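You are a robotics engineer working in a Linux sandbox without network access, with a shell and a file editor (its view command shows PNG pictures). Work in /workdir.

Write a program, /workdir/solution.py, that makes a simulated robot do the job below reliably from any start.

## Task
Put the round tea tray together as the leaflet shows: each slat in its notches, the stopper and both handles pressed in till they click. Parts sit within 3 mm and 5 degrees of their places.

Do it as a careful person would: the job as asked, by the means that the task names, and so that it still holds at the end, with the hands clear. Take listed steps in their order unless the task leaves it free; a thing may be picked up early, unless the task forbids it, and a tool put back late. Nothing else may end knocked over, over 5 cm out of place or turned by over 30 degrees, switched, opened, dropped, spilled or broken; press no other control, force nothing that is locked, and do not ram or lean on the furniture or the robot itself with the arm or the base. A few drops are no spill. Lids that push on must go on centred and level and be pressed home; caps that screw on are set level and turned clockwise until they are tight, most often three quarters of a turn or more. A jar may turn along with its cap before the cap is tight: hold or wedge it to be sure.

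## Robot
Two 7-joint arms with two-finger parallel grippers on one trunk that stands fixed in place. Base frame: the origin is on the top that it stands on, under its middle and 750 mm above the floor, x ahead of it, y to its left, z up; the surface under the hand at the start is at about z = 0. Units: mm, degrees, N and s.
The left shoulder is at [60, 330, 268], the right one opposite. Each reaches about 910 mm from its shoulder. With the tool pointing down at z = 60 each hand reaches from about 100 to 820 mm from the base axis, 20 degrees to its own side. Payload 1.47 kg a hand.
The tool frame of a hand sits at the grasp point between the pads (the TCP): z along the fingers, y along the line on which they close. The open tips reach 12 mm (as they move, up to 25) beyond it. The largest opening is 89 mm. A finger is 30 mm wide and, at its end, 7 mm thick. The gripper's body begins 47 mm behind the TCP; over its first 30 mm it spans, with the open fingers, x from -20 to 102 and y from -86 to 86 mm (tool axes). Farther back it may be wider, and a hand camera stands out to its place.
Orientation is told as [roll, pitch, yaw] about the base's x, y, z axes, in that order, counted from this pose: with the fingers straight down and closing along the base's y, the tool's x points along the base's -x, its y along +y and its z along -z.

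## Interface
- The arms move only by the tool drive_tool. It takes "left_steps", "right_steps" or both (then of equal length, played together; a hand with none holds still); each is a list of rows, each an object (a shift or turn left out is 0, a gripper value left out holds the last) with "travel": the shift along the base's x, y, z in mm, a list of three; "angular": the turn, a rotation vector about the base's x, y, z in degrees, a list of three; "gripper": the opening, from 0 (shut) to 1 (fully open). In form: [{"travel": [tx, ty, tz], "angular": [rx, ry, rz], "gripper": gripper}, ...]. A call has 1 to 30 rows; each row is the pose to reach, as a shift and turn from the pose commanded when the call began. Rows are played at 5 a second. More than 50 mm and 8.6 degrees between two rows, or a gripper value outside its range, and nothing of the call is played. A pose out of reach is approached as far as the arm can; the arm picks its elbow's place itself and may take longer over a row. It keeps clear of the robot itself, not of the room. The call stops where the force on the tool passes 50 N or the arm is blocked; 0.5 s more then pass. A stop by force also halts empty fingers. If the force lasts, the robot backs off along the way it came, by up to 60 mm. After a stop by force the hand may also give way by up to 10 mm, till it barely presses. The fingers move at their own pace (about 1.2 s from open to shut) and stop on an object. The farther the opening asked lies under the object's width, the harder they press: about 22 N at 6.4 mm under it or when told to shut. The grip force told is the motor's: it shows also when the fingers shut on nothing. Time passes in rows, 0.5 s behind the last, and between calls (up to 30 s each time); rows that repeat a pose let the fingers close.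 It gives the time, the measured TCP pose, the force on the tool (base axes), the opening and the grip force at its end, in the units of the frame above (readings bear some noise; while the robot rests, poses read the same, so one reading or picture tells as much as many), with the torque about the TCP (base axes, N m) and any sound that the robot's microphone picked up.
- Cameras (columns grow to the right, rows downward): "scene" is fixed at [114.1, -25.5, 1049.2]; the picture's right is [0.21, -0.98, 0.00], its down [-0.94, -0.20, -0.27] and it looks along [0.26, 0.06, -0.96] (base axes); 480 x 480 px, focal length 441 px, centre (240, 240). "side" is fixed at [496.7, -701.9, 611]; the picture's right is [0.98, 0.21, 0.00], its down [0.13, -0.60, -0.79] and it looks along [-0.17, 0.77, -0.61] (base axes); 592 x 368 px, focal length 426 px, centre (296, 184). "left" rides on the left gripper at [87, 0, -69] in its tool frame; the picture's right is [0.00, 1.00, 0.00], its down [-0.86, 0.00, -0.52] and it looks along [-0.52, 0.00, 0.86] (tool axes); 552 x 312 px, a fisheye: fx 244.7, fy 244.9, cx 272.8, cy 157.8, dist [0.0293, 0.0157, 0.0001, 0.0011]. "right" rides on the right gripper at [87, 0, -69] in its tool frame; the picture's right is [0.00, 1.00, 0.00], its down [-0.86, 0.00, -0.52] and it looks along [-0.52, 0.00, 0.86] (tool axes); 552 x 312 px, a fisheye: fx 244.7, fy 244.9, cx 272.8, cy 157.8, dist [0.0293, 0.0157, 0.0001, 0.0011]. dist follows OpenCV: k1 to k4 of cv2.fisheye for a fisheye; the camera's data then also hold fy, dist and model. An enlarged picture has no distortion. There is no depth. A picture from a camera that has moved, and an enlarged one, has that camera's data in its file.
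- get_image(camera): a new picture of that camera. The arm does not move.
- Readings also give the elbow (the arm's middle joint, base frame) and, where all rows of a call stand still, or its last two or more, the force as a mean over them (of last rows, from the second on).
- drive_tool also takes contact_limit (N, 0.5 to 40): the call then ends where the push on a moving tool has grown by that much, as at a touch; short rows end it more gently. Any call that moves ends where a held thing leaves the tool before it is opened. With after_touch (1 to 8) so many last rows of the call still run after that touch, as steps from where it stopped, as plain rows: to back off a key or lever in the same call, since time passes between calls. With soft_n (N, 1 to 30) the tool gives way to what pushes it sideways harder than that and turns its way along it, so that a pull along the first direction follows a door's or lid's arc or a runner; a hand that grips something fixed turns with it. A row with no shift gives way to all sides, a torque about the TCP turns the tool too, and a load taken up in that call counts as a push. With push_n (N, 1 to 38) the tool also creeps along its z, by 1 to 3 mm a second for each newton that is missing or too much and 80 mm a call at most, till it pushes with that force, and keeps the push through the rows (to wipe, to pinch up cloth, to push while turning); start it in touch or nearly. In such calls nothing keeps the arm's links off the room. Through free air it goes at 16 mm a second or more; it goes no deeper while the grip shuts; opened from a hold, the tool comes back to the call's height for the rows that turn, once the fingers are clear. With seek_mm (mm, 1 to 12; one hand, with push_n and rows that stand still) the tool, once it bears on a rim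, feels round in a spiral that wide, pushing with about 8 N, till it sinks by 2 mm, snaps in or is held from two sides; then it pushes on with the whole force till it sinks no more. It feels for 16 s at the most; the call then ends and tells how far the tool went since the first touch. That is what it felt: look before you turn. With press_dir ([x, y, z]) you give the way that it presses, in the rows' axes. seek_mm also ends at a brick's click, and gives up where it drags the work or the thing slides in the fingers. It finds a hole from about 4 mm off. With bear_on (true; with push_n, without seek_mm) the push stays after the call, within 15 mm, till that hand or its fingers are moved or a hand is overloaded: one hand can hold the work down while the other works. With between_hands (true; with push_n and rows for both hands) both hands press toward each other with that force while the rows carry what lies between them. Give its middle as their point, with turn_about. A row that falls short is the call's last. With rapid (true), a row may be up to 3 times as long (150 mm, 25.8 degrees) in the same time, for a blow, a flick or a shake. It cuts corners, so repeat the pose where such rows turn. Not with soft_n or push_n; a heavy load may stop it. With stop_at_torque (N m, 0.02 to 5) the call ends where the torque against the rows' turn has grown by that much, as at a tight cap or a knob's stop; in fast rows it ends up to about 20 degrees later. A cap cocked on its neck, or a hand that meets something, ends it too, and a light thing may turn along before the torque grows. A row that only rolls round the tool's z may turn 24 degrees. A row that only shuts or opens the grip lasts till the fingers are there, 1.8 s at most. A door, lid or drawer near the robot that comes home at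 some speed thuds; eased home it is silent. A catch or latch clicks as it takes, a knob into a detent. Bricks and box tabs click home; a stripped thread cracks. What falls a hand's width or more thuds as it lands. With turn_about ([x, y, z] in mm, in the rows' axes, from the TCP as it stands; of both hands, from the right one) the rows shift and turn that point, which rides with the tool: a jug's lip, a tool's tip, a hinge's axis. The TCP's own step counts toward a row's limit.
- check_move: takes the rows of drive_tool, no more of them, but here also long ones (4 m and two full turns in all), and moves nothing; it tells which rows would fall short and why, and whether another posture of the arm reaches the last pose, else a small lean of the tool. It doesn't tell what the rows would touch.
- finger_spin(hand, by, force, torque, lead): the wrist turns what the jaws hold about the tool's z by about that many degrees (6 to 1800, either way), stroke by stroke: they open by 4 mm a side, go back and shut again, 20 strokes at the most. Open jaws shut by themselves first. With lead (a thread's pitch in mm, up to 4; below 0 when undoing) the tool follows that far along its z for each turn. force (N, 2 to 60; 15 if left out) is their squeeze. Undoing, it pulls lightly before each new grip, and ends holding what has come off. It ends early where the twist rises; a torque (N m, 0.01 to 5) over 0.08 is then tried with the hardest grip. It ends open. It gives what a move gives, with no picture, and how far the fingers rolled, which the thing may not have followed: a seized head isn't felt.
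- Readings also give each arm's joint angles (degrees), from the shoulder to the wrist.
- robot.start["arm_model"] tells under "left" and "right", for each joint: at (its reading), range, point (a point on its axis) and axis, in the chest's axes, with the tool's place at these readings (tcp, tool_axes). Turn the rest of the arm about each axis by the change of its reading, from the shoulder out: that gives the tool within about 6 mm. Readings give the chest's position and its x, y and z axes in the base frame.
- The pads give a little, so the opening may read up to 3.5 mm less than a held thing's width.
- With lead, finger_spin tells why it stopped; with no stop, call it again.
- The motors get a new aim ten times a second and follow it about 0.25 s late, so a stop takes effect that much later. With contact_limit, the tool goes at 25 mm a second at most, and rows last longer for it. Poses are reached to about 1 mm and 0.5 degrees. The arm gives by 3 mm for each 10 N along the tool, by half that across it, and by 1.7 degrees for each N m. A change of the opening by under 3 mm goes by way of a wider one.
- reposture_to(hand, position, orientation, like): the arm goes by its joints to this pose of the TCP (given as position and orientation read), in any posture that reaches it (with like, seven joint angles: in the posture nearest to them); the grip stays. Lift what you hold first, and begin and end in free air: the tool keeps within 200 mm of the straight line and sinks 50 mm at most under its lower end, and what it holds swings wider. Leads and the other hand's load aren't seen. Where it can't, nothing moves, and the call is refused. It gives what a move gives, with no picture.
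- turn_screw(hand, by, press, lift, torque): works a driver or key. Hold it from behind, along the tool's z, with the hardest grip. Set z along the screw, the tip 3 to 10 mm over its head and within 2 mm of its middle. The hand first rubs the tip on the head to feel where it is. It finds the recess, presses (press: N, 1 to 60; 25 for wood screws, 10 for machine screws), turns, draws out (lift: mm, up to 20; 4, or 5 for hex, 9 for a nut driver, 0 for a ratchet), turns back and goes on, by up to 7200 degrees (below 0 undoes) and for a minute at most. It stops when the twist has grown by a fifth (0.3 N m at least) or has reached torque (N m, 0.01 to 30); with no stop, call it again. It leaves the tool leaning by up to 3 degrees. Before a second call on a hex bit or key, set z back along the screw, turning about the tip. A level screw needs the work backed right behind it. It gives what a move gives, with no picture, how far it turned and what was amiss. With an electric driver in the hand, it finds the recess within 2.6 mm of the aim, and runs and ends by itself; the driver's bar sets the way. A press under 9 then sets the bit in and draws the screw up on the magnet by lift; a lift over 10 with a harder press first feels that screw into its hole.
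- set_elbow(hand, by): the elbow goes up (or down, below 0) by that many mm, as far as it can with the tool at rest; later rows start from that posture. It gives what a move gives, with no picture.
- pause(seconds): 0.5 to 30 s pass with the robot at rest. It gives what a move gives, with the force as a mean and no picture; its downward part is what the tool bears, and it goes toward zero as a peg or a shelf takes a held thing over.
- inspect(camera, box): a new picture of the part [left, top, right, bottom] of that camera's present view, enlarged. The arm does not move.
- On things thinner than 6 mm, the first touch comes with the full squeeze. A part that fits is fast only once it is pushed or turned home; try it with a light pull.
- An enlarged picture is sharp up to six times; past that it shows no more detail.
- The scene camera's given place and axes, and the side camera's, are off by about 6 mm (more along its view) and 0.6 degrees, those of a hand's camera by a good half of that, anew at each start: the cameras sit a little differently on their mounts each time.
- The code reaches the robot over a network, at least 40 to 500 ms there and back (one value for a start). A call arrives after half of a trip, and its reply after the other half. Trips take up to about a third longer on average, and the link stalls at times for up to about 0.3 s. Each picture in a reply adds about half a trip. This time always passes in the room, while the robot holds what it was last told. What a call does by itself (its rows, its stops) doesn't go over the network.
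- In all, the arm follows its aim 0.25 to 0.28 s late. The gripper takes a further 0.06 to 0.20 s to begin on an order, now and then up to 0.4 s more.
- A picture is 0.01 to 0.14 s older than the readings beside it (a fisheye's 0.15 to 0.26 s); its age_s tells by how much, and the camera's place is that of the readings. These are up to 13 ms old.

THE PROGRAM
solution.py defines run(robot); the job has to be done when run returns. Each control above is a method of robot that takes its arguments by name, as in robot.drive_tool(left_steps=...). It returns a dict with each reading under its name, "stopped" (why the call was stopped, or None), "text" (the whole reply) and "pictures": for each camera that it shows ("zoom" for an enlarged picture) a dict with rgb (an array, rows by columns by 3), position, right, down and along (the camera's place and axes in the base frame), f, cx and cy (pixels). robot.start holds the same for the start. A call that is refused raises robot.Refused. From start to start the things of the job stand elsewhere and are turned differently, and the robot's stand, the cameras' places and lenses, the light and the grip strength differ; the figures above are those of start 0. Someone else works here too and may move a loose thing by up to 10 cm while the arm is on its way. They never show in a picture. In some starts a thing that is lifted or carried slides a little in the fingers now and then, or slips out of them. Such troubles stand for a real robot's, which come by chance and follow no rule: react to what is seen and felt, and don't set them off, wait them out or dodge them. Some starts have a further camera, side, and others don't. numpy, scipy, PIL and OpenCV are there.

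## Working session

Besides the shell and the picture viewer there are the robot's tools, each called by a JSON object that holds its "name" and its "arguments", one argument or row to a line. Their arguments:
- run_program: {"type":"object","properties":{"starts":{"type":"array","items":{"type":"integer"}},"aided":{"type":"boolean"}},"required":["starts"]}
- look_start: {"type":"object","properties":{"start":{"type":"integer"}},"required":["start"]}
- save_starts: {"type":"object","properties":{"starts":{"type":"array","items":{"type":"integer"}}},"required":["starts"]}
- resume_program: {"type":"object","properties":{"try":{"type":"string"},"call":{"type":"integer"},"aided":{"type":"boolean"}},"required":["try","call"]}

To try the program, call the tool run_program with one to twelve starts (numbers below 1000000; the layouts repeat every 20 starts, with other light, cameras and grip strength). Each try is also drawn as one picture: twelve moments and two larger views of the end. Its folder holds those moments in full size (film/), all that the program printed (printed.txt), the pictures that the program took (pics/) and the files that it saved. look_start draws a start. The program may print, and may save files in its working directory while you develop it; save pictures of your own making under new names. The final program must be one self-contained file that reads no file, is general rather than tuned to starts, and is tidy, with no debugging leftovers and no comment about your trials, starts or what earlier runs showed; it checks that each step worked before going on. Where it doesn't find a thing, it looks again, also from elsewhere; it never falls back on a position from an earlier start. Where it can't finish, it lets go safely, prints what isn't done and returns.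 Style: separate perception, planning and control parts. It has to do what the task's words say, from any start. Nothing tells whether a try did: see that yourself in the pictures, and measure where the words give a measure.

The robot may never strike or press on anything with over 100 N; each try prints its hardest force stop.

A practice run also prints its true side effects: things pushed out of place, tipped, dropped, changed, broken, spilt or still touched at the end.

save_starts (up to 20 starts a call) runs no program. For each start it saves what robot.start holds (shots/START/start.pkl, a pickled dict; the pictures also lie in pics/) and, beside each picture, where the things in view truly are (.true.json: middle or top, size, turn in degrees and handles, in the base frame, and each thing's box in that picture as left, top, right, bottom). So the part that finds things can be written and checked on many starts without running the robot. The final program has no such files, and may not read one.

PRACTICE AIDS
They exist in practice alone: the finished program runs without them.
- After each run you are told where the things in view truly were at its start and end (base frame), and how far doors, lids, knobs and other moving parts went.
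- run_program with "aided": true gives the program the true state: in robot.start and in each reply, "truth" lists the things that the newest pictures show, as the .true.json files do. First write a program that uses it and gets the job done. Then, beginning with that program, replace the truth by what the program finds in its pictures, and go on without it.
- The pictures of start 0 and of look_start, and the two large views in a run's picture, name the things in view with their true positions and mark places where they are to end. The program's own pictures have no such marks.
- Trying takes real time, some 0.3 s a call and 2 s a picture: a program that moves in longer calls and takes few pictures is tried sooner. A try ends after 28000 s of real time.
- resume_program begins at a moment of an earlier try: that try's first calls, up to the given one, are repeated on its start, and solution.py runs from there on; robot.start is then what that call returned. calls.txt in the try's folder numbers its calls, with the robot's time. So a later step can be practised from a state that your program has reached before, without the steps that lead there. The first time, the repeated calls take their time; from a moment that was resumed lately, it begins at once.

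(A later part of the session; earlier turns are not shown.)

```bash
cd /workdir && cat src/40_planning.py
```

```text
# ======================================================================
# Planning: kinematics, clearance, routes and the choice of grips
# ======================================================================

class Setback(Exception):
    """A step did not work out; the job looks again and tries anew."""
    weight = 1


class Lost(Setback):
    """A part was not found, though the table was surveyed from all sides."""
    weight = 5


class Blocked(Setback):
    """The arm did not get to a posture."""


class Misheld(Setback):
    """A part cannot be used as it sits in the fingers."""


class Dropped(Setback):
    """A part of some shape has left the fingers."""

    def __init__(self, shape):
        super().__init__("it slipped out of the fingers")
        self.shape = shape


class Terrain:
    """Height map of what the arms keep off, within a fence on either side."""

    CORNER = np.array([-250, -800])

    def __init__(self, fence, heights=None):
        self.fence = fence
        self.heights = np.zeros((1150, 1600), np.float32) if heights is None else heights

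    def _cells(self, points):
        cells = np.rint(points[..., :2] - self.CORNER).astype(int)
        return np.clip(cells, 0, np.array(self.heights.shape) - 1)

    def plus(self, clouds, margin):
        """This terrain with point clouds added, each grown sideways by margin."""
        heights = self.heights.copy()
        disc = cv2.getStructuringElement(cv2.MORPH_ELLIPSE, (2 * margin + 1,) * 2)
        for points in filter(len, clouds):
            cells = self._cells(points)
            low, high = np.maximum(cells.min(0) - margin, 0), cells.max(0) + margin + 1
            window = heights[low[0]:high[0], low[1]:high[1]]
            patch = np.zeros_like(window)
            np.maximum.at(patch, tuple((cells - low).T), points[:, 2])
            np.maximum(window, cv2.dilate(patch, disc), out=window)
        return Terrain(self.fence, heights)

    def at_least(self, height, beyond=-250):
        """This terrain, raised to a height everywhere or from some x on."""
        heights = self.heights.copy()
        rows = heights[int(beyond - self.CORNER[0]):]
        np.maximum(rows, height, out=rows)
        return Terrain(self.fence, heights)

    def filled(self, width):
        """This terrain without its hollows that are narrower than width."""
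        return Terrain(self.fence, cv2.morphologyEx(self.heights, cv2.MORPH_CLOSE, np.ones((width, width), np.uint8)))

    def clearance(self, points):
        cells = self._cells(points)
        above = points[..., 2] - self.heights[cells[..., 0], cells[..., 1]]
        return np.minimum(above, np.minimum(points[..., 1] - self.fence[0], self.fence[1] - points[..., 1]))


def column(centre, radius, height):
    """Points over the top of an upright cylinder."""
    return np.vstack([ring(r, height, int(3 * r) + 1, centre) for r in np.arange(radius, 0, -2.0)])


class Arm:
    """Kinematics and outer form of one arm; q holds any number of postures."""

    LIMITS = np.array([(-158, 158), (-105, 105), (-158, 158), (15, 177), (-158, 158), (18, 160), (-156, 156)])
    HAND_BALLS = ((0, 0, -210, 45), (0, 0, -150, 55), (0, 0, -90, 58), (88, 0, -82, 28), (0, 0, -20, 35))

    def __init__(self, side, start):
        model = start["arm_model"][side]
        chest = pose(start["chest position"], np.array(start["chest axes"]).T)
        self.at = np.array(model["at"])
        self.points = apply(chest, model["point"])
        self.axes = unit(np.array(model["axis"]) @ chest[:3, :3].T)
        x, _, z = model["tool_axes"]
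        self.tool_at = chest @ pose(model["tcp"], frame_from(x=x, z=z))
        self.shoulder = self.points[0]
        self.barred = np.empty((0, 7))      # postures that the arm did not get to
        self.twists = np.zeros((7, 4, 4))
        for twist, axis, point in zip(self.twists, self.axes, self.points):
            twist[:3, :3] = np.cross(np.eye(3), axis)
            twist[:3, 3] = -np.cross(axis, point)
        self._shape_links()

    def _shape_links(self):
        """Fills the links with balls. The upper arm bulges inward, and the forearm and the wrist outward."""
        shoulder, _, upper, elbow, wrist, _, flange = self.points
        _, lift, _, bend, along, nod, roll = self.axes * self.axes[0, 2]
        knee, back = wrist - 255 * along, unit(flange - self.tool_at[:3, 3])
        tubes = ((1, shoulder, upper, 56), (1, shoulder + 70 * lift, (shoulder + upper) / 2 + 30 * lift, 52),
                 (2, elbow + 15 * bend, elbow - 68 * bend, 52), (3, elbow - 68 * bend, knee - 72 * bend, 52),
                 (3, knee - 72 * bend, knee, 52), (4, knee, wrist, 50),
                 (4, wrist - 90 * along - 45 * nod, wrist - 68 * nod, 42), (5, wrist, flange, 48),
                 (5, flange + 45 * back, flange + 110 * back, 45))
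        balls = [(0, *(shoulder - z * Z), 66) for z in range(0, 260, 50)]
        for link, a, b, radius in tubes:
            balls += [(link, *p, radius) for p in np.linspace(a, b, int(np.linalg.norm(b - a) / 48) + 2)]
        balls += [(6, *apply(self.tool_at, ball[:3]), ball[3]) for ball in self.HAND_BALLS]
        balls = np.array(balls)
        self.ball_links, self.ball_centres, self.radii = balls[:, 0].astype(int), balls[:, 1:4], balls[:, 4]
        self.link_balls = (self.ball_links < 6) & (np.linalg.norm(self.ball_centres - shoulder, axis=1) > 100) \
            & (self.ball_links > 0)
        self.berths = self.radii + 32 * (self.ball_links == 0) + 12 * (self.ball_links == 1)
        base = self.ball_links == 0
        self.opposite = self.ball_centres[base] * (1, -1, 1), self.berths[base], np.zeros(base.sum(), bool)

    def _motions(self, q):
        turn = np.radians(np.atleast_2d(q) - self.at)[..., None, None]
        motions = np.eye(4) + np.sin(turn) * self.twists + (1 - np.cos(turn)) * (self.twists @ self.twists)
        for joint in range(1, 7):
            motions[:, joint] = motions[:, joint - 1] @ motions[:, joint]
        return motions

    def tool(self, q):
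        return self._motions(q)[:, 6] @ self.tool_at

    def balls(self, q):
        motions = self._motions(q)[:, self.ball_links]
        return np.einsum("nbij,bj->nbi", motions[..., :3, :3], self.ball_centres) + motions[..., :3, 3]

    def obstacle(self, q, load=None):
        """The arm in posture q as balls: their centres, their radii and which are on the hand or its load."""
        carried = np.empty((0, 3)) if load is None else apply(self.tool(q)[0], load[::len(load) // 12 + 1])
        return (np.vstack([self.balls(q)[0], carried]), np.r_[self.berths, np.full(len(carried), 20)],
                np.r_[self.ball_links == 6, np.ones(len(carried), bool)])

    def room(self, q, obstacle):
        """The least distance of the links that move from another arm."""
        moving = self.link_balls | (self.ball_links == 6)
        centres, radii, _ = obstacle
        return (np.linalg.norm(self.balls(q)[0, moving, None] - centres, axis=2) - self.radii[moving, None] - radii).min()

    def solve(self, T, q, rounds, hold_elbow=False):
        """Postures that reach T by the least joint motion from q, and which of them are usable."""
        q = np.array(q, float, ndmin=2)
        for _ in range(rounds):
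            motions = self._motions(q)
            tool = motions[:, 6] @ self.tool_at
            turn = Rotation.from_matrix(T[:3, :3] @ tool[:, :3, :3].transpose(0, 2, 1)).as_rotvec()
            miss = np.hstack([(T[:3, 3] - tool[:, :3, 3]) / 200, turn])
            if np.abs(miss).max() < 5e-4:
                break
            axes = np.einsum("njab,jb->nja", motions[..., :3, :3], self.axes)
            points = np.einsum("njab,jb->nja", motions[..., :3, :3], self.points) + motions[..., :3, 3]
            J = np.concatenate([np.cross(axes, tool[:, None, :3, 3] - points) / 200, axes], axis=2)
            J[:, 2] *= not hold_elbow
            step = (J @ np.linalg.solve(J.transpose(0, 2, 1) @ J + 1e-3 * np.eye(6), miss[..., None]))[..., 0]
            q += np.degrees(step / np.maximum(np.abs(step).max(1, keepdims=True) / 0.5, 1))
        q = (q + 180) % 360 - 180
        return q, (np.abs(miss).max(1) < 3e-3) & ((q > self.LIMITS[:, 0]) & (q < self.LIMITS[:, 1])).all(1)

    def follow(self, q, T):
        """The postures on the straight way from q to T, or None."""
        start, path = self.tool(q)[0], [q]
        distance, angle = gap(start, T)
        count = int(max(distance / 12, angle / 5)) + 1
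        for share in np.arange(1, count + 1) / count:
            reached, usable = self.solve(blend(start, T, share), path[-1], 8)
            if not usable[0] or np.abs(reached[0] - path[-1]).max() > 20:
                return None
            path.append(reached[0])

    def raised(self, q, height):
        """Posture q with the tool lifted straight to that height, or None if it is there already."""
        T = self.tool(q)[0]
        goal = shifted(T, (height - T[2, 3]) * Z)
        q = self.solve(goal, q, 15)[0][0]
        return q if T[2, 3] < height - 10 and gap(self.tool(q)[0], goal)[0] < 3 else None

    def postures(self, T):
        """Usable postures for a tool pose, the easiest first."""
        facing = heading(apply(T, (0, 0, -280)) - self.shoulder) * np.sign(self.axes[0, 2])
        seeds = np.array([(facing - 0.6 * swing, -10, swing, 115, twist, 75, 0)
                          for swing in (0, 25, -25, 50, -50) for twist in (0, 75, -75)])
        tools = self.tool(seeds)
        roll = np.degrees(np.arctan2(tools[:, :3, 1] @ T[:3, 0], tools[:, :3, 0] @ T[:3, 0]))
        seeds[:, 6] = roll * np.sign(self.axes[6] @ self.tool_at[:3, 2])
        q, usable = self.solve(T, seeds, 20, hold_elbow=True)
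        q = q[usable & (np.abs(q[:, None] - self.barred).max(2) > 6).all(1)]
        q = q[np.unique(np.rint(q / 10), axis=0, return_index=True)[1]]
        return q[np.argsort(self.strain(q))]

    def strain(self, q):
        middle, span = self.LIMITS.mean(1), np.ptp(self.LIMITS, axis=1) / 2
        return (q[..., 2] / 50) ** 2 + (q[..., 4] / 120) ** 2 + 2 * (((q - middle) / span) ** 8).sum(-1)


class Space:
    """Where one arm may go: over the terrain, clear of itself and of the other arm, with what it holds."""

    AROUND = np.vstack([ring(1, 0, 10), ring(0.7, -0.7, 6), -Z])

    def __init__(self, arm, terrain, opening, load=None, other=None, hands_meet=False):
        self.arm, self.terrain, self.other, self.hands_meet = arm, terrain, other, hands_meet
        self.skin = gripper_skin(round(opening))
        if load is not None:
            self.skin = np.vstack([self.skin, load])

    def clearances(self, q):
        """For each posture, the room left at each of many places on the arm."""
        arm = self.arm
        tools, balls = arm.tool(q), arm.balls(q)
        links = balls[:, arm.link_balls, None] + arm.radii[arm.link_balls, None, None] * self.AROUND
        hand = self.skin @ tools[:, :3, :3].transpose(0, 2, 1) + tools[:, None, :3, 3]
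        rooms = [self.terrain.clearance(hand), self.terrain.clearance(links.reshape(len(tools), -1, 3)) - 3]
        outer, inner = arm.ball_links >= 5, arm.ball_links <= 1
        rooms.append(self._between(balls[:, outer], arm.radii[outer], balls[:, inner], arm.radii[inner]).min(2))
        centres, radii, on_hand = self.other or arm.opposite
        room = self._between(balls, arm.radii, centres[None], radii) - 10
        if self.hands_meet:
            room[:, np.outer(arm.ball_links == 6, on_hand)] = np.inf
        else:
            rooms.append(self._between(hand[:, ::-1][:, :200:4], np.zeros(50), centres[None], radii).min(2))
        return np.hstack(rooms + [room.min(2)])

    @staticmethod
    def _between(a, a_radii, b, b_radii):
        return np.linalg.norm(a[:, :, None] - b[:, None], axis=3) - a_radii[:, None] - b_radii

    def hand_room(self, T):
        return self.terrain.clearance(apply(T, self.skin)).min()

    def posture(self, T, margin, near=None, then=()):
        """A clear posture at T from which the tool can go straight on through further poses, or None."""
        if self.hand_room(T) < margin:
            return None
        options = self.arm.postures(T)
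        if near is not None and len(options):
            options = options[np.argsort(self.arm.strain(options) + np.abs(options - near).max(1) / 100)]
        for q in options:
            if self.clearances(q).min() >= margin and self.runs(q, then):
                return q
        return None

    def runs(self, q, poses):
        """Whether the arm's links stay clear while the tool goes straight through the poses."""
        for T in poses:
            path = self.arm.follow(q, T)
            if path is None or self.clearances(path)[:, len(self.skin):].min() < 0:
                return False
            q = path[-1]
        return True

    def route(self, start, goal, margin=20.0):
        """Postures that lead from start to goal by straight joint moves, or None."""
        needed = np.minimum(self.clearances(np.array([start, goal])).min(0) - 3, margin)

        def clear(a, b):
            steps = np.linspace(a, b, int(np.abs(b - a).max() / 2.5) + 2)
            return all((self.clearances(steps[k::4]) >= needed).all() for k in range(min(4, len(steps))))

        for vias in self._detours(start, goal):
            stops = [start, *vias, goal]
            if all(clear(a, b) for a, b in zip(stops, stops[1:])):
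                return [q for a, b in zip(stops, stops[1:]) for q in self._hops(a, b)]
        return None

    def _detours(self, start, goal):
        yield []
        for height in (110, 170, 240, 320):
            over = [self.arm.raised(q, height) for q in (start, (start + goal) / 2, goal)]
            for vias in ([over[1]], [over[0]], [over[2]], [over[0], over[2]]):
                if all(q is not None for q in vias):
                    yield vias
        chance = np.random.default_rng(0)
        for spread in np.linspace(10, 50, 80):
            via = np.clip((start + goal) / 2 + spread * chance.normal(size=7), *self.arm.LIMITS.T)
            yield [via]
            yield [q for q in (self.arm.raised(start, 200), via, self.arm.raised(goal, 200)) if q is not None]

    def _hops(self, a, b):
        """A joint move, halved until the tool keeps near the straight line."""
        places = self.arm.tool(np.linspace(a, b, 9))[:, :3, 3]
        stray = np.linalg.norm(places - np.linspace(places[0], places[-1], 9), axis=1).max()
        if stray < 140 and places[:, 2].min() > places[[0, -1], 2].min() - 30:
            return [b]
        return self._hops(a, (a + b) / 2) + self._hops((a + b) / 2, b)
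```

```bash
cd /workdir && cat src/45_bench.py
```

```text
LOW_THINGS = 56.0       # the parts, the tub and their holders all stay under this height
SPARE_OPENING, LEAST_SPARE = 9.0, 3.7
DRAG = 18.0             # how far a part is dragged to make room for the fingers
BASE_SIZES = (86, 32), (74, 190)        # radius and height of the foot and the column of an arm


class Bench:
    """What is known of the table: the tub, the parts and what stands around them."""

    def __init__(self, arms, postures):
        self.arms = arms
        self.side = max(np.max([arm.balls(q)[0][:, 1] + arm.radii for arm, q in zip(arms, postures)]), 475)
        self.stands = [column((30, 0), 60, 900)] + [column(arm.shoulder[:2], *size) for arm in arms for size in BASE_SIZES]
        self.fixed = Terrain((-700, self.side)).at_least(280, 200).at_least(400, 550)
        self.tall, self.greys, self.margin = np.empty((0, 3)), np.empty((0, 3)), 0
        self.tub, self.loose, self.fitted = None, [], {}
        self.clutter, self.mishaps, self.bumps = None, [], []

    def take_in(self, tall, margin):
        """Replaces the cautious guess at the surroundings by the tall points that were seen."""
        known = [arm.shoulder for arm in self.arms] + [self.tub[:3, 3]]
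        self.tall = solid_points(tall[cKDTree(np.array(known)[:, :2]).query(tall[:, :2])[0] > 122])
        self.margin = margin
        self.bound()

    def bound(self):
        """Fences the table in at a wall that was seen, or else not far beyond the parts."""
        spread = np.vstack([fit.cloud for fit in self.loose]).max(0) if self.loose else np.array([520, 560])
        tall = self.tall[self.tall[:, 2] > LOW_THINGS]
        wall = tall[(tall[:, 1] > 460) & (tall[:, 0] < 520), 1]
        side = max(np.median(wall) - 12 if len(wall) else spread[1] + 55, self.side)
        spires = tall[(tall[:, 2] > 175) & (tall[:, 0] < 560) & (tall[:, 1] < 460)] + 15 * Z
        self.fixed = Terrain((-700, side)).plus([tall], self.margin).filled(71).plus([spires], 25).plus(self.stands, 2)
        self.fixed = self.fixed.at_least(400, max(spread[0] + 110, 660))

    def may_hold_parts(self, points):
        """Whether points lie on the open table, near enough to the tub and off the known parts."""
        taken = self.fixed.plus([fit.cloud + 99 * Z for fit in self.fitted_parts() + self.loose], 3)
        near = np.linalg.norm(points[..., :2] - self.tub[:2, 3], axis=-1) < 560
        return near & (taken.clearance(points * (1, 1, 0) + (LOW_THINGS + 8) * Z) > 0)

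    def fitted_parts(self):
        return [Fit(self.tub @ T, place.shape) for place, T in self.fitted.items()]

    def unbook(self, place, fit):
        """Counts a fitted part as loose again."""
        del self.fitted[place]
        self.loose.append(fit)

    def on_tray(self, points):
        return np.linalg.norm(points[..., :2] - self.tub[:2, 3], axis=-1) < TUB_RADIUS + 3

    def screens(self, fit):
        """The tub as boxes, if a loose part lies beside it."""
        return [] if self.on_tray(fit.T[:3, 3]) else [tub_boxes().at(self.tub)]

    def covers(self, without=None):
        """Boxes round the fitted and the long parts but one, for telling what they hide."""
        parts = [Fit(self.tub @ T, place.shape) for place, T in self.fitted.items() if place is not without]
        return [fit.box() for fit in parts + [fit for fit in self.loose if fit.shape.long] if fit is not without]

    def terrain(self, without=None):
        """Everything on the table but one part, and but the board or cloth on which that lies."""
        if self.tub is None:
            return self.fixed
        tray = [apply(self.tub, tub_skin())] + [fit.cloud for fit in self.fitted_parts()]
        others = [fit.cloud for fit in self.loose if fit is not without]
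        if without is None or without.cloud[:, 2].min() < 4:
            others.append(self.greys)
        return self.fixed.plus(tray + self.bumps, 0).plus(others, 2)

    def airspace(self):
        return self.terrain().at_least(LOW_THINGS)

    def goal(self, place):
        """The pose for a part. The bearers have play along their slots, and the slats follow their notches."""
        if place.shape.kind != "slat":
            return self.tub @ place.T
        sides = np.array([BEARER_Y, -BEARER_Y])
        slats = [T[0, 3] - other.T[0, 3] + (sides - T[1, 3]) * T[0, 0] / T[1, 0]
                 for other, T in self.fitted.items() if other.shape.kind == "slat"]
        left, right = np.mean(slats, 0) if slats else [T[0, 3] for other, T in self.fitted.items() if other.shape is BEARER]
        skew = np.clip(np.degrees((right - left) / (2 * BEARER_Y)), -3, 3)
        return self.tub @ shifted(place.T, (left + right) / 2 * X) @ spin(skew * Z)

    def rank(self, fit):
        """Lower for the loose part that is better taken first; one that lies on the tray must go first."""
        failures = sum(np.linalg.norm(T[:2, 3] - fit.T[:2, 3]) < 25 for T in self.mishaps)
        return 0.3 * (failures // 3) - fit.support - 10 * self.on_tray(fit.T[:3, 3])

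    def hemmed_in(self, fit):
        """Whether the fingers have come down more than once on something beside a part."""
        return sum(fit.box().distance(bump).min() < 25 for bump in self.bumps) > 1

    def doubt_obstacles(self, fit):
        """Forgets the low things that were thought to lie beside a part."""
        self.greys = self.greys[fit.box().distance(self.greys) > 40]
        self.bumps.clear()

    def wariness(self, T):
        """A cost for tool poses near which something went wrong."""
        return 3.0 * sum(distance < 12 and angle < 20 for distance, angle in (gap(T, other) for other in self.mishaps))


def viewpoint(target, distance, yaw, pitch):
    """The tool pose from which the hand camera looks at a target."""
    R = tool_rotation(yaw, pitch)
    return pose(target - R @ (distance * CAMERA_MOUNT[:3, :3] @ unit((0, -0.07, 1)) + CAMERA_MOUNT[:3, 3]), R)


CLOSE_VIEWS = sorted(itertools.product(range(-140, 141, 20), (0, 20, 40, 55, -15, -30), (1, 1.25, 1.5, 1.9)),
                     key=lambda view: (view[0] / 70) ** 2 + ((view[1] - 10) / 35) ** 2 + 6 * view[2])
ROUND_VIEWS = [(-110, 5, 1), (-55, 50, 1), (0, 0, 1), (55, 50, 1), (110, 5, 1), (55, -10, 1), (-55, -10, 1), (0, 35, 1)]


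def awkwardness(arm, T):
    """From 0 to 1, how far the wrist has to roll from the middle of its range."""
    return angle_between(T[:3, 0] * (1, 1, 0), (T[:3, 3] - arm.shoulder) * (1, 1, 0)) / 180


def backed(T, distance):
    """A tool pose drawn back along the fingers."""
    return T @ pose(-distance * Z)


def hands_clear(taker, held_width, taken_width, margin=2.4):
    """Whether a second tool, at pose taker in the first one's frame, can come and take over without touching."""
    moments = [(held_width, taken_width + SPARE_OPENING, backed(taker, d)) for d in (0, 15, 40)]
    moments += [(held_width + SPARE_OPENING, taken_width, shifted(taker, d * Z)) for d in (0, 15, 40)]
    return all(gripper_boxes(first).distance(apply(T, gripper_skin(round(second)))).min() > margin
               for first, second, T in moments)


@lru_cache(maxsize=None)
def tilted(shape, grip, roll):
    """The tool in a part's frame when a grip is tilted across it, and how wide the part then is between the fingers."""
    if not roll:
        return grip.T, grip.width
    tip = tip_reach(grip.width)
    T = swung(grip.T, apply(grip.T, (tip - 2) * Z), roll * grip.T[:3, 0])
    x, y, z = apply(inv(T), shape.skin).T
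    between = np.r_[y[(np.abs(x) < HALF_FINGER) & (z < tip)], 0]
    return T @ pose((between.min() + between.max()) / 2 * Y), max(np.ptp(between), grip.width)


@dataclass
class Reach:
    """A tool pose, the pose in free air from which the tool goes there straight, and the posture at that."""
    T: np.ndarray
    hover: np.ndarray
    q: np.ndarray
    grip: Grip = None
    opening: float = None


class Planner:
    """Chooses grips, and the poses for picking, passing and fitting a part."""

    def __init__(self, bench, without=None):
        self.bench, self.ground, self.air = bench, bench.terrain(without), bench.airspace()
        self.fits_in = lru_cache(None)(lambda arm, place, grip: bool(self.fitting(arm, place, inv(grip.T), grip.width)))

    def aims(self, place, held, width):
        """The tool poses that put a part, held at pose held, in its place and leave room for the fingers."""
        close = Space(None, self.ground, width + 2)
        poses = (self.bench.goal(place) @ S @ inv(held) for S in place.shape.symmetries)
        return [T for T in poses if T[2, 2] < -0.68 and close.hand_room(T) > -1.5]

    def fitting(self, arm, place, held, width):
        """How an arm fits a part that it holds, or None."""
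        space = Space(arm, self.air, width, apply(held, place.shape.outline))
        for T in sorted(self.aims(place, held, width), key=lambda T: awkwardness(arm, T) + self.bench.wariness(T)):
            hover = shifted(T, max(LOW_THINGS + 8 - apply(T, space.skin)[:, 2].min(), 20) * Z)
            q = space.posture(hover, 4, then=[T])
            if q is not None:
                return Reach(T, hover, q)
        return None

    def passings(self, giver, taker, place, held, width):
        """Yields the reaches of two arms for passing a part into a grip in which it can be fitted."""
        load = apply(held, place.shape.outline)
        space = Space(giver, self.air, width, load)
        usable = (grip for grip in place.shape.grips if grip.fits and hands_clear(held @ grip.T, width, grip.width)
                  and self.fits_in(taker, place, grip))
        for grip in itertools.islice(usable, 6):
            for T in self._meetings(giver, taker, held, held @ grip.T):
                q = space.posture(T, 15, then=[backed(T, 75)])
                if q is None:
                    continue
                theirs, other = T @ held @ grip.T, giver.obstacle(q, load)
                near = Space(taker, self.air, grip.width + SPARE_OPENING, other=other, hands_meet=True)
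                far = Space(taker, self.air, grip.width + SPARE_OPENING, other=other)
                taken = near.posture(backed(theirs, 85), 10, then=[theirs])
                if taken is not None and near.hand_room(theirs) > 15 and far.clearances(taken).min() > 0:
                    yield Reach(T, T, q), Reach(theirs, backed(theirs, 85), taken, grip, grip.width + SPARE_OPENING)
                    break

    def _meetings(self, giver, taker, held, theirs):
        """Poses for the giving tool in which both tools come from their own sides, the lower ones first."""
        across = unit(Z - theirs[:3, 2])
        down = unit(Z + theirs[:3, 2] + 0.01 * X) if theirs[2, 2] > -0.95 else X
        own = frame_from(x=across, y=down)
        toward = unit(taker.shoulder - giver.shoulder)
        options = []
        for x, z, tip, swing in itertools.product((290, 240), (130, 170, 220), (0, 30, -30, 60, -60, 90, 180), (0, 20, -20)):
            R = rot(swing * Z) @ rot(-tip * Y) @ frame_from(x=toward, y=-Z) @ own.T
            T = pose(np.array([x, self.bench.tub[1, 3] / 2, z]) - R @ held[:3, 3], R)
            options.append((z / 60 + abs(tip) / 40 + abs(swing) / 25 - x / 100 + self.bench.wariness(T), T))
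        return [T for _, T in sorted(options, key=lambda option: option[0])[:40]]

    def pickings(self, arm, fit, serves, patience):
        """Yields the reaches for picking up a part in a grip that serves; gives up after some that do not."""
        ground = self.ground.plus([column(fit.T[:2, 3], 60, max(fit.cloud[:, 2].min() - 1.5, 0))], 2)
        useless = []
        for T, grip, opening in self._holds(arm, fit):
            if grip in useless or len(useless) > patience:
                continue
            space, close = Space(arm, self.air, opening), Space(arm, ground, opening)
            hover = backed(T, max((LOW_THINGS + 8 - apply(T, space.skin)[:, 2].min()) / -T[2, 2], 45))
            clear = all(close.hand_room(blend(T, hover, share)) > -1 for share in (0, 0.2, 0.5))
            q = space.posture(hover, 4, then=[T, *self.lifting(T, fit)]) if clear else None
            if q is not None and serves(grip):
                yield Reach(T, hover, q, grip, opening)
            elif q is not None:
                useless.append(grip)

    def _holds(self, arm, fit):
        """Tool poses from above, with their grips and openings, the best first; some are tilted across the part."""
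        options = []
        for grip, roll in itertools.product(fit.shape.grips, (0, 10, -10, 18, -18)):
            if roll and (fit.shape is STOPPER or grip.width > 20):
                continue
            T, width = tilted(fit.shape, grip, roll)
            T = fit.T @ T
            if T[2, 2] < -0.69:
                slant = (angle_between(T[:3, 2], -Z) / 25) ** 2 + abs(roll) / 2.5
                cost = grip.cost + slant + awkwardness(arm, T) + self.bench.wariness(T)
                options += [(cost + extra, T, grip, width + spare)
                            for extra, spare in ((0, SPARE_OPENING), (4, LEAST_SPARE + 1))]
        return [option[1:] for option in sorted(options, key=lambda option: option[0])]

    def picking(self, arms, fit, place):
        """An arm and its reach for a part: in a grip in which it is fitted, or else passed to the
        other arm, or else in any grip, to lay it where it is easier to take."""
        def direct(arm, grip):
            return grip.fits and self.fits_in(arm, place, grip)

        def passed(arm, grip):
            return any(self.passings(arm, arms[arm is arms[0]], place, inv(grip.T), grip.width))

        for (serves, patience), arm in itertools.product(((direct, 30), (passed, 10), (lambda *_: True, 0)), arms):
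            for reach in self.pickings(arm, fit, partial(serves, arm), patience):
                return arm, reach
        return None, None

    def lifting(self, T, fit):
        """The tool poses that lift a part, first drawing it out from under the tub's ear if it lies there."""
        cloud, poses = apply(inv(self.bench.tub), fit.cloud), []
        under = cloud[(np.abs(cloud[:, 0]) < 35) & (np.abs(cloud[:, 1]) > 93) & (np.abs(cloud[:, 1]) < 118)]
        if len(under) and under[:, 2].max() < TUB_HEIGHT - 9:
            outward = np.sign(under[0, 1]) * (119 - np.abs(under[:, 1]).min()) * self.bench.tub[:3, 1]
            poses = [shifted(T, 4 * Z), shifted(T, 4 * Z + outward)]
        last = poses[-1] if poses else T
        return poses + [shifted(last, max(LOW_THINGS + 8 - fit.cloud[:, 2].min(), 25) * Z)]

    def pressings(self, arm, fit, way=0 * Z):
        """Yields the reaches for pressing on a part with the shut finger tips, and for going a way from there."""
        close, cloud, options = Space(arm, self.ground, 0), fit.cloud, []
        spots = [x * X for x in (0, 35, -35, 60, -60) if abs(x) < fit.shape.size[0] / 2] if fit.shape.long \
            else [(fit.shape.size[2] / 2 - 4) * Z]
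        for spot, ahead, turn in itertools.product(spots, (0, 3, 6) if way.any() else (0,), range(0, 360, 90)):
            top = apply(fit.T, spot)
            top[2] = cloud[np.linalg.norm(cloud[:, :2] - top[:2], axis=1) < 8, 2].max()
            T = pose(top + ahead * unit(way) + tip_reach(0) * Z, tool_rotation(heading(fit.T[:, 0]) + turn))
            crosswise = turn % 180 > 0
            cost = awkwardness(arm, T) + self.bench.wariness(T) + ahead / 3 + abs(spot[0]) / 20
            options.append((cost + (crosswise == way.any()), T))
        for _, T in sorted(options, key=lambda option: option[0]):
            hover = shifted(T, max(LOW_THINGS + 8 + tip_reach(0) - T[2, 3], 20) * Z)
            if min(close.hand_room(T), close.hand_room(shifted(T, way))) > 0.5:
                q = Space(arm, self.air, 0).posture(hover, 4, then=[shifted(T, -8 * Z), shifted(T, way)])
                if q is not None:
                    yield Reach(T, hover, q)

    def drags(self, fit):
        """The ways in which a part is free to be dragged, those toward open ground first."""
        across = rot((heading(fit.T[:, 0]) + 90) * Z) @ X
        ways = DRAG * (np.array([across, -across]) if fit.shape.long else ring(1, 0, 8))
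        foot = apply(fit.T, fit.shape.outline) * (1, 1, 0) + (fit.cloud[:, 2].min() + 3) * Z
        around = (foot[::4, None] + np.vstack([ring(radius, 0, 8) for radius in (4, 12, 22, 40)])).reshape(-1, 3)

        def blocked(points):
            return np.mean(self.ground.clearance(points) < 0)

        def crowding(way):
            toward_bumps = sum(unit(bump.mean(0) - fit.T[:3, 3]) @ unit(way) for bump in self.bench.bumps)
            return 10 * blocked(around + way) + toward_bumps + self.bench.wariness(shifted(fit.T, way)) / 2

        return sorted((way for way in ways if blocked(foot + way / 2) < blocked(foot) + 0.12), key=crowding)

    def restings(self, arm, shape, held, width):
        """Yields the reaches for laying a held part down level on bare table, well away from the arms' bases."""
        axis = held[:3, 0] if abs(held[1, 2]) > 0.7 else held[:3, 2]
        lean, load = (heading(axis[[2, 0]]) + 45) % 90 - 45, apply(held, shape.outline)
        close, space = Space(arm, self.ground, width + SPARE_OPENING + 6, load), Space(arm, self.air, width, load)
        options, cramped = [], self.ground.plus([self.bench.greys], 25)
        for x, y, yaw in itertools.product(range(-175, 176, 25), range(-300, 301, 30), range(0, 360, 90)):
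            R, spot = tool_rotation(yaw) @ rot(-lean * Y), self.bench.tub[:2, 3] + (x, y)
            T = pose(np.r_[spot - (R @ held[:3, 3])[:2], -(load @ R[2]).min()], R)
            if spot[0] > 175 and min(np.linalg.norm(spot - other.shoulder[:2]) for other in self.bench.arms) > 235:
                crowding = 100 * self.bench.clutter(apply(T, load)) + 5 * np.mean(cramped.clearance(apply(T, load) * (1, 1, 0)) < 0)
                options.append((crowding + awkwardness(arm, T) / 2, T))
        for _, T in sorted(options, key=lambda option: option[0]):
            hover = shifted(T, (LOW_THINGS + 8) * Z)
            q = space.posture(hover, 4, then=[T]) if close.hand_room(T) > -3 else None
            if q is not None:
                yield Reach(T, hover, q)
```

```bash
cd /workdir && cat src/00_head.py src/20_shapes.py src/50_control.py
```

```text
"""Puts the round tea tray together in the leaflet's order.

The hand cameras survey the table, are calibrated on the tub and then measure
each part before it is gripped, in the fingers and after it is fitted. A part
that lies the wrong way up is passed from one hand to the other.

Sections: geometry, shapes, perception, planning, control, the job.
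"""
import itertools
import re
from collections import Counter
from contextlib import suppress
from dataclasses import dataclass
from functools import lru_cache, partial

import cv2
import numpy as np
from scipy import ndimage
from scipy.optimize import linear_sum_assignment
from scipy.spatial import ConvexHull, cKDTree
from scipy.spatial.transform import Rotation
# ======================================================================
# Shapes: the gripper, the tub and the parts, with the ways to hold them
# ======================================================================

FULL_OPENING = 89.0
HALF_FINGER = 15.5
CAMERA_MOUNT = pose((86.7, 0, -69.2), frame_from(x=Y, z=(-0.5177, 0, 0.8556)))


def tip_reach(opening):
    """How far the finger tips stand beyond the TCP."""
    return np.sqrt(55.0 ** 2 - (opening / 2 - 9) ** 2) - 30.2


def gripper_boxes(opening):
    """The gripper in its tool frame; the first four boxes are the fingers."""
    y, tip, x = opening / 2, tip_reach(opening), HALF_FINGER
    fingers = [(-x, x, s * y, s * (y + 7), tip - 40, tip) for s in (1, -1)]
    fingers += [(-9, 9, s * (y + 7), s * (y + 13.5), tip - 40, tip - 10.5) for s in (1, -1)]
    linkage = [(-x, x, s * max(y - 8, 0), s * (y + 19), tip - 56, tip - 38) for s in (1, -1)]
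    linkage += [(-x, x, -52 - 0.38 * opening, 52 + 0.38 * opening, -85, tip - 54)]
    body = [(-22, 30, -52, 52, -80, -46), (-38, 38, -52, 52, -175, -78), (-57, -33, -16, 16, -119, -80),
            (70, 110, -14, 14, -98, -62), (30, 85, -14, 14, -125, -80), (-38, 38, -38, 38, -250, -175)]
    return Boxes(fingers + linkage + body)


@lru_cache(maxsize=64)
def gripper_skin(opening):
    """Points on the gripper, dense on the fingers."""
    limits = gripper_boxes(opening).limits
    return np.vstack([Boxes(limits[:4]).surface(4), Boxes(limits[4:7]).surface(12), Boxes(limits[7:]).surface(22)])


def tint(red=0.0, yellow=0.0, light=0.0):
    """Weights on log R, G, B that measure red over green, green over blue, and brightness."""
    return np.array([red, yellow - red, -yellow], np.float32) + np.float32(light / 3)


LIGHT = tint(light=1)
# A finish is the tint by which it stands out, and the range of its red against its yellow.
PALE, DARK = (tint(0.3, 0.8, 0.18), (-9, 0.055)), (tint(1, -0.2, 0.06), (0.035, 0.6))
BRASS, RED = (tint(0, 0.7, 0.12), (-9, 0.07)), (tint(0.6, -0.2, 0), (0.45, 9))


def block(x0, x1, y0, y1, z0, z1):
    return np.array(list(itertools.product((x0, x1), (y0, y1), (z0, z1))), float)


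def turned(*profile, x=0.0):
    """Corners of an upright round piece with the given (radius, height) rings."""
    return np.vstack([ring(radius, z, 24, (x, 0)) for radius, z in profile])


@dataclass(eq=False)
class Grip:
    T: np.ndarray       # the tool in the part's frame
    width: float
    cost: float
    fits: bool          # the part can be fitted in this grip


def grips(point, approach, closing, width, cost=0.0, fits=False, leans=(0, 15, -15, 30, -30)):
    """Grips whose finger tips reach down to point, both ways round and leaning about the closing line."""
    found = []
    for sign, lean in itertools.product((1, -1), leans):
        upright = frame_from(y=sign * np.asarray(closing), z=approach)
        R = upright @ rot(lean * Y)
        low_corner = -np.sign(lean) * HALF_FINGER * R[:, 0]
        aside = low_corner @ upright[:, 0] * (1 - 0.8 * min(abs(lean) / 30, 1))
        tips = np.asarray(point, float) - low_corner + aside * upright[:, 0]
        found.append(Grip(pose(tips - tip_reach(width) * R[:, 2], R), width, cost + (lean / 20) ** 2, fits))
    return found


class Shape:
    """A part as convex pieces about its middle: x along it, z up when it is fitted."""

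    def __init__(self, name, finish, pieces, symmetries, holds):
        self.name, self.kind, self.pieces, self.symmetries = name, name.split()[-1], pieces, symmetries
        self.tint, self.shade = finish
        self.long = self.kind in ("slat", "bearer")
        self.corners = np.vstack(pieces)
        self.size = np.ptp(self.corners, axis=0)
        self.grips = sorted(holds, key=lambda grip: grip.cost)
        self.skin = np.vstack([self._skin(piece) for piece in pieces])
        self.outline = self.skin[np.unique(np.floor(self.skin / 5), axis=0, return_index=True)[1]]

    @staticmethod
    def _skin(piece):
        lines = [np.linspace(a, b, int((b - a) / 1.2) + 2) for a, b in zip(piece.min(0), piece.max(0))]
        grid = np.stack(np.meshgrid(*lines), -1).reshape(-1, 3)
        faces = ConvexHull(piece).equations
        outside = (grid @ faces[:, :3].T + faces[:, 3]).max(1)
        return grid[(outside < 0.1) & (outside > -1.2)]

    def resembles(self, other):
        return other is self or (self.long and other.long)

    def lying_at(self, position, turn):
        """The ways in which the part may rest at a place; turn is the heading of a long part."""
        ways = {"slat": [(turn, 0), (turn, 90)],
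                "bearer": [(turn, roll) for roll in (0, 90, -90, 180)],
                "handle": [(yaw, roll) for yaw in range(0, 360, 30) for roll in (0, 90) if roll or yaw < 180],
                "stopper": [(0, 0), (0, 180)] + [(yaw, roll) for yaw in range(0, 360, 45) for roll in (40, 100)]}
        return [pose(position, rot(yaw * Z) @ rot(roll * X)) for yaw, roll in ways[self.kind]]

    def error(self, A, B):
        """Distance and angle between two poses of the part, allowing for its symmetry."""
        if self.kind == "stopper":
            return gap(A, B)[0], angle_between(A[:3, 2], B[:3, 2])
        return min((gap(A @ S, B) for S in self.symmetries), key=lambda pair: pair[1])


HALF_TURN = [pose(), spin(180 * Z)]
NOTCH_PITCH = 23.0


def slat(name, finish, length):
    profile = (5.8, -7), (6.5, -6.3), (6.5, 6.3), (5.8, 7)
    pieces = [np.vstack([turned(*profile, x=s * (length / 2 - 6.5)) for s in (1, -1)])]
    holds = []
    for x, s in itertools.product((0, 15, -15, 35, -35, 50, -50), (1, -1)):
        if abs(x) < length / 2 - 5:
            holds += grips((x, 0, 0), -s * Z, Y, 13, (x / 20) ** 2, fits=True)
            holds += grips((x, -s, 0), -s * Y, Z, 14, abs(abs(x) - 40) / 8)
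    return Shape(name, finish, pieces, HALF_TURN + [spin(180 * X), spin(180 * Y)], holds)


def bearer():
    pieces = [block(-79, 79, -4, 4, -12, 6)]
    for middle in NOTCH_PITCH * np.arange(-3.5, 4):
        a, b = np.clip([middle - 4.6, middle + 4.6], -79, 79)
        top = np.where(np.abs([a, b]) < 79, [a + 1.5, b - 1.5], [a, b])
        pieces.append(np.vstack([block(a, b, -4, 4, 5, 10.5), block(*top, -4, 4, 11, 12)]))
    holds = []
    for x in (0, 15, -15, 28, -28):
        holds += grips((x, 0, -2), -Z, Y, 8, (x / 20) ** 2, fits=True)
    for x, s in itertools.product((23, -23, 46, -46, 68, -68), (1, -1)):
        holds += grips((x, -2 * s, 0), -s * Y, Z, 24, abs(abs(x) - 46) / 15, leans=(0, 10, -10))
        holds += grips((x, 0, 2 * s), s * Z, Y, 8, abs(abs(x) - 46) / 15)
    return Shape("bearer", PALE, pieces, HALF_TURN, holds)


def handle():
    def section(s, angle):
        out = np.array([s * np.cos(np.radians(angle)), 0, np.sin(np.radians(angle))])
        return np.array([s * 11, 0, 7.5]) + 10 * out + ring(4, 0, 16)[:, :2] @ np.array([out, Y])

    pieces = [np.vstack([section(1, 90), section(-1, 90)])]
    for s in (1, -1):
        pieces += [np.vstack([section(s, a), section(s, a + 22.5)]) for a in np.arange(0, 90, 22.5)]
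        pieces += [turned((r, z0), (r, z1), x=21 * s) for r, z0, z1 in ((4, -12, 7.5), (5.5, -14.5, -11.5), (3, -21.5, -14))]
    holds = []
    for s in (1, -1):
        holds += grips((8 * s, 0, 0), -Z, Y, 8, fits=True, leans=(0, 15, -15, 30, -30, 40, -40))
        holds += grips((5 * s, 0, 0), -Z, Y, 8, 0.3, fits=True, leans=(0, 15, -15))
        holds += grips((17 * s, 0, 0), -Z, Y, 8, 2.5, fits=True, leans=(0, 15, -15, 30, -30, 36, -36))
        holds += grips((0, -3 * s, 5), -s * Y, X, 50, leans=(0, 10, -10, 20, -20))
        holds += grips((0, -3 * s, 9), -s * Y, X, 50, 1, leans=(0, 10, -10))
        holds += grips((0, -3 * s, -14), -s * Y, X, 53, 2, leans=(0, 10, -10))
        holds += grips((0, -3 * s, 17.5), -s * Y, Z, 8, 3, leans=(22, -22, 30, -30, 40, -40))
    holds += grips((0, 0, -6), -Z, X, 50, 5, fits=True)
    return Shape("handle", BRASS, pieces, HALF_TURN, holds)


def stopper():
    pieces = [turned((3.8, -11), (4.6, -10.2), (4.6, -4)), turned((9.5, -5), (9.5, -2)), turned((7, -3), (7, 9.5), (5.8, 11))]
    turns = [spin(angle * Z) for angle in range(0, 360, 30)]
    holds = grips((0, 0, -0.5), -Z, Y, 14, fits=True, leans=(0, 15, 22, 30, 37, 44))
    holds += grips((0, 0, 3.5), -Z, Y, 14, 1, fits=True, leans=(0, 20))
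    holds += grips((0, 0, -1), Z, Y, 19, leans=(0, 20)) + grips((9, 0, -1), Z, Y, 19, 1.5, leans=(0,))
    holds += grips((0, 0, -6), Z, Y, 9, 1, leans=(0,))
    holds += grips((-5, 0, -15), -X, Y, 19, leans=(0,))
    holds += grips((-5.5, 0, -3.5), -X, Y, 19, 1, leans=(25, -25, 35, -35, 45, -45))
    holds = [Grip(S @ grip.T, grip.width, grip.cost, grip.fits) for grip in holds for S in turns]
    return Shape("stopper", RED, pieces, turns, holds)


STOPPER, BEARER, HANDLE = stopper(), bearer(), handle()
SLATS = [slat("longest dark slat", DARK, 168), slat("long pale slat", PALE, 161),
         slat("short dark slat", DARK, 138), slat("short pale slat", PALE, 84)]

# The tub's frame: x along the bearers, y from ear to ear, z up from the table.
TUB_RADIUS, TUB_HEIGHT, TUB_FLOOR = 95.0, 42.0, 10.0
BEARER_Y, HOLE_X, HOLE_Y = 26.3, 21.0, 106.1
BOARD_HEIGHT, CLOTH_HEIGHT = 7.5, 17.0


@dataclass(eq=False)
class Place:
    """Where a part belongs in the tub's frame; it enters its seat depth mm above that."""
    shape: Shape
    T: np.ndarray
    depth: float
    clicks: bool = False


def leaflet():
    """The places in the order in which they are filled."""
    places = [Place(STOPPER, pose((0, 0, TUB_FLOOR + 5)), 6, clicks=True)]
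    places += [Place(BEARER, pose((0, s * BEARER_Y, TUB_FLOOR + 12)), 12) for s in (1, -1)]
    for notch in (0, 1, -1, 2, -2, 3, -3):
        places.append(Place(SLATS[abs(notch)], pose((notch * NOTCH_PITCH, 0, TUB_FLOOR + 25), rot(90 * Z)), 6))
    return places + [Place(HANDLE, pose((0, s * HOLE_Y, TUB_HEIGHT + 13.3)), 8, clicks=True) for s in (1, -1)]


def tub_boxes():
    """The tub's outer form, with its ears."""
    body = [(-x, x, -y, y, 0, TUB_HEIGHT) for x, y, _ in ring(TUB_RADIUS + 1, 0, 60)[1:15]]
    return Boxes(body + [(-32, 32, -115, 115, TUB_HEIGHT - 10, TUB_HEIGHT)])


@lru_cache(maxsize=1)
def tub_skin():
    """Points over the tub's floor, rim and ears."""
    x, y = np.mgrid[-96:96:0.7, -116:116:0.7].reshape(2, -1)
    radius = np.hypot(x, y)
    inside = (radius < TUB_RADIUS) | ((np.abs(x) < 32) & (np.abs(y) < 115.2))
    return np.column_stack([x, y, np.where(radius > 88, TUB_HEIGHT, TUB_FLOOR)])[inside]
# ======================================================================
# Control: the two hands
# ======================================================================

class Link:
    """The robot, with its newest readings and what it has heard."""

    def __init__(self, robot):
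        self.robot, self.readings = robot, robot.start
        self.latched = None     # true after the click of a snap fit, false after one has popped open

    def call(self, name, **arguments):
        try:
            reply = getattr(self.robot, name)(**arguments)
        except self.robot.Refused as refusal:
            raise Blocked(f"{name} was refused: {refusal}") from None
        if "left_position" in reply:
            self.readings = reply
        for sound in re.findall("snap|click|pop", str(reply.get("heard"))):
            self.latched = sound != "pop"
        return reply


@dataclass
class Held:
    shape: Shape
    T: np.ndarray       # the part in the tool's frame
    width: float
    setbacks: int = 0

    def roll_over(self):
        """Notes that a slat is held across its height rather than its width, or the other way round."""
        self.T, self.width = self.T @ spin(90 * X), round(self.shape.size[1:].sum() - self.width)


class Hand:
    """One arm with its gripper and its camera.

    Each move ends a little off its aim, anew each time. So moves are reckoned from the aim,
    which the rows of drive_tool count from, and not from the measured pose."""

    GIVE = np.array([0.15, 0.15, 0.3])      # mm for each N, along the tool's axes

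    def __init__(self, link, side):
        self.link, self.side = link, side
        self.arm = Arm(side, link.robot.start)
        self.lens = link.robot.start["pictures"][side]
        self.camera_error, self.held = np.zeros(6), None
        self.aim = self.T

    def _read(self, name):
        return np.array(self.link.readings[f"{self.side}_{name}"], float)

    @property
    def T(self):
        turn = Rotation.from_euler("xyz", self._read("orientation"), degrees=True)
        return pose(self._read("position"), turn.as_matrix() @ TOOL_DOWN)

    @property
    def q(self):
        return self._read("joint angles")

    @property
    def force(self):
        return self._read("wrist_force")

    @property
    def opening(self):
        return float(self._read("opening"))

    @property
    def load(self):
        return self.held and apply(self.held.T, self.held.shape.outline)

    @property
    def part(self):
        return Fit(self.T @ self.held.T, self.held.shape)

    @property
    def boxes(self):
        return gripper_boxes(self.opening).at(self.T)

    def _arrive(self, aim):
        """Notes the aim after a move and tells that it was reached, unless the readings speak against it."""
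        unloaded = self.T @ pose(-self.GIVE * (self.force @ self.T[:3, :3]))
        distance, angle = gap(aim, unloaded)
        self.aim = aim if distance < 3 and angle < 2 else unloaded
        return distance < 4 and angle < 3

    def _drive(self, rows, **options):
        return self.link.call("drive_tool", **{f"{self.side}_steps": rows}, **options)

    def line(self, T, pace=30.0, rest=1, **options):
        """Moves the tool straight to T, at most pace mm in a row; tells whether it was stopped short."""
        shift, turn = T[:3, 3] - self.aim[:3, 3], rotvec(T[:3, :3] @ self.aim[:3, :3].T)
        count = min(int(max(np.linalg.norm(shift) / pace, np.linalg.norm(turn) / 7)) + 1, 30 - rest)
        shares = np.minimum(np.arange(1, count + rest + 1) / count, 1)
        stopped = self._drive([{"travel": (s * shift).tolist(), "angular": (s * turn).tolist()} for s in shares],
                              **options)["stopped"]
        share = (self.T[:3, 3] - self.aim[:3, 3]) @ shift / max(shift @ shift, 1e-6) if stopped else 1
        arrived = self._arrive(blend(self.aim, T, np.clip(share, 0, 1)))
        return bool(stopped) or not arrived

    def feel(self, T, pace, limit, rest=1):
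        """Moves straight to T but stops where the force has grown by limit; tells whether it did."""
        return self.line(T, pace, rest, contact_limit=limit)

    def seek(self):
        """Presses down and feels round in a spiral for a hole."""
        self._drive([{}] * 3, push_n=9, seek_mm=4, press_dir=[0, 0, -1])
        self._arrive(self.T)

    def wipe(self, way):
        """Moves a level way while pressing down lightly."""
        self._drive([{"travel": (share * way).tolist()} for share in np.linspace(0, 1, 12)], push_n=4)
        self._arrive(self.T)

    def burdened(self):
        """Whether more than a part hangs on the tool."""
        if self.force[2] < -0.9:
            self.link.call("pause", seconds=1.5)
        return self.force[2] < -1.3

    def touched(self):
        """Points on what a finger has come down on; the torque under a light push tells which finger it is."""
        T, tip = self.T, tip_reach(self.opening)
        self.line(backed(self.aim, -2.2), 1, rest=5)
        force, torque = self.force @ T[:3, :3], 1000 * self._read("wrist_torque") @ T[:3, :3]
        inner, outer = np.copysign(self.opening / 2 + np.array([2, 12]), -torque[0] - tip * force[1])
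        return Boxes([-HALF_FINGER, HALF_FINGER, inner, outer, tip, tip], T).surface(0.7)

    def open_to(self, opening):
        self._drive([{"gripper": float(np.clip(opening / FULL_OPENING, 0, 1))}] * 2)

    def hop(self, q):
        """Goes by the joints to posture q; tells whether it got there."""
        T = self.arm.tool(q)[0]
        reply = self.link.call("reposture_to", hand=self.side, position=T[:3, 3].tolist(),
                               orientation=roll_pitch_yaw(T[:3, :3] @ TOOL_DOWN), like=q.tolist())
        self._arrive(T)
        return not reply["stopped"] and np.abs(self.q - q).max() < 25

    def travel(self, space, q):
        """Goes to posture q along a clear route."""
        route = space.route(self.q, q)
        if route is None:
            raise Blocked(f"no clear way for the {self.side} hand")
        try:
            for stop in route:
                arrived = self.hop(stop)
                self.check_hold()
                if not arrived:
                    raise Blocked(f"the {self.side} hand was held up")
        except Blocked:
            self.arm.barred = np.vstack([self.arm.barred, q])
            raise

    def check_hold(self):
        """Makes sure that the fingers still stand as they did on the held part."""
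        if self.held and not -3.5 < self.opening - self.held.width < 2.5:
            self.open_to(0)
            if self.opening < 3:
                self.held, shape = None, self.held.shape
                raise Dropped(shape)
            self.held.width = self.opening
            raise Misheld("it has turned in the fingers")

    def close_on(self, shape, grip, T):
        """Shuts the fingers on a part that lies as a grip at tool pose T expects it."""
        self.open_to(0)
        if abs(self.opening - grip.width) > 2.4:
            raise Setback("the fingers did not close on it as they should")
        self.held = Held(shape, shifted(inv(grip.T), apply(inv(self.T), T[:3, 3]) * (1, 0, 1)), grip.width)
        if shape.kind == "slat" and (self.opening < 13.5 if grip.width == 14 else self.opening > 14):
            self.held.roll_over()

    def let_go(self, spare):
        """Opens the fingers by spare mm and draws them back off the part."""
        self.open_to(self.opening + spare)
        self.held = None
        self.feel(backed(self.aim, 25), 6, 6)

    def pixels(self, points):
        """Where points show in the hand camera's fisheye picture."""
        seen = apply(inv(nudged(self.T @ CAMERA_MOUNT, self.camera_error)), points)
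        off = np.maximum(np.hypot(seen[:, 0], seen[:, 1]), 1e-9)
        angle = np.arctan2(off, seen[:, 2])
        bent = angle * (1 + sum(k * angle ** (2 * n + 2) for n, k in enumerate(self.lens["dist"])))
        return (self.lens["cx"], self.lens["cy"]) + seen[:, :2] * (bent / off)[:, None] * self.lens["f"]

    def look(self, points=None, shields=()):
        """An enlarged picture that takes in the points, or else the middle of the view."""
        rows, columns = self.lens["rgb"].shape[:2]
        low, high = np.array([(columns - rows) / 2, 0]), np.array([(columns + rows) / 2, rows])
        if points is not None:
            pixels = self.pixels(points)
            low = np.clip(pixels.min(0), (low[0] - 50, 0), (high[0], rows - 50))
            high = np.clip(pixels.max(0), low + 50, (high[0] + 50, rows))
        picture = self.link.call("inspect", camera=self.side, box=[int(v) for v in (*low, *high)])["pictures"]["zoom"]
        told = pose(picture["position"], frame_from(x=picture["right"], z=picture["along"]))
        return View(picture, blend(told, self.T @ CAMERA_MOUNT, 0.5), self, [self.boxes, *shields])
```

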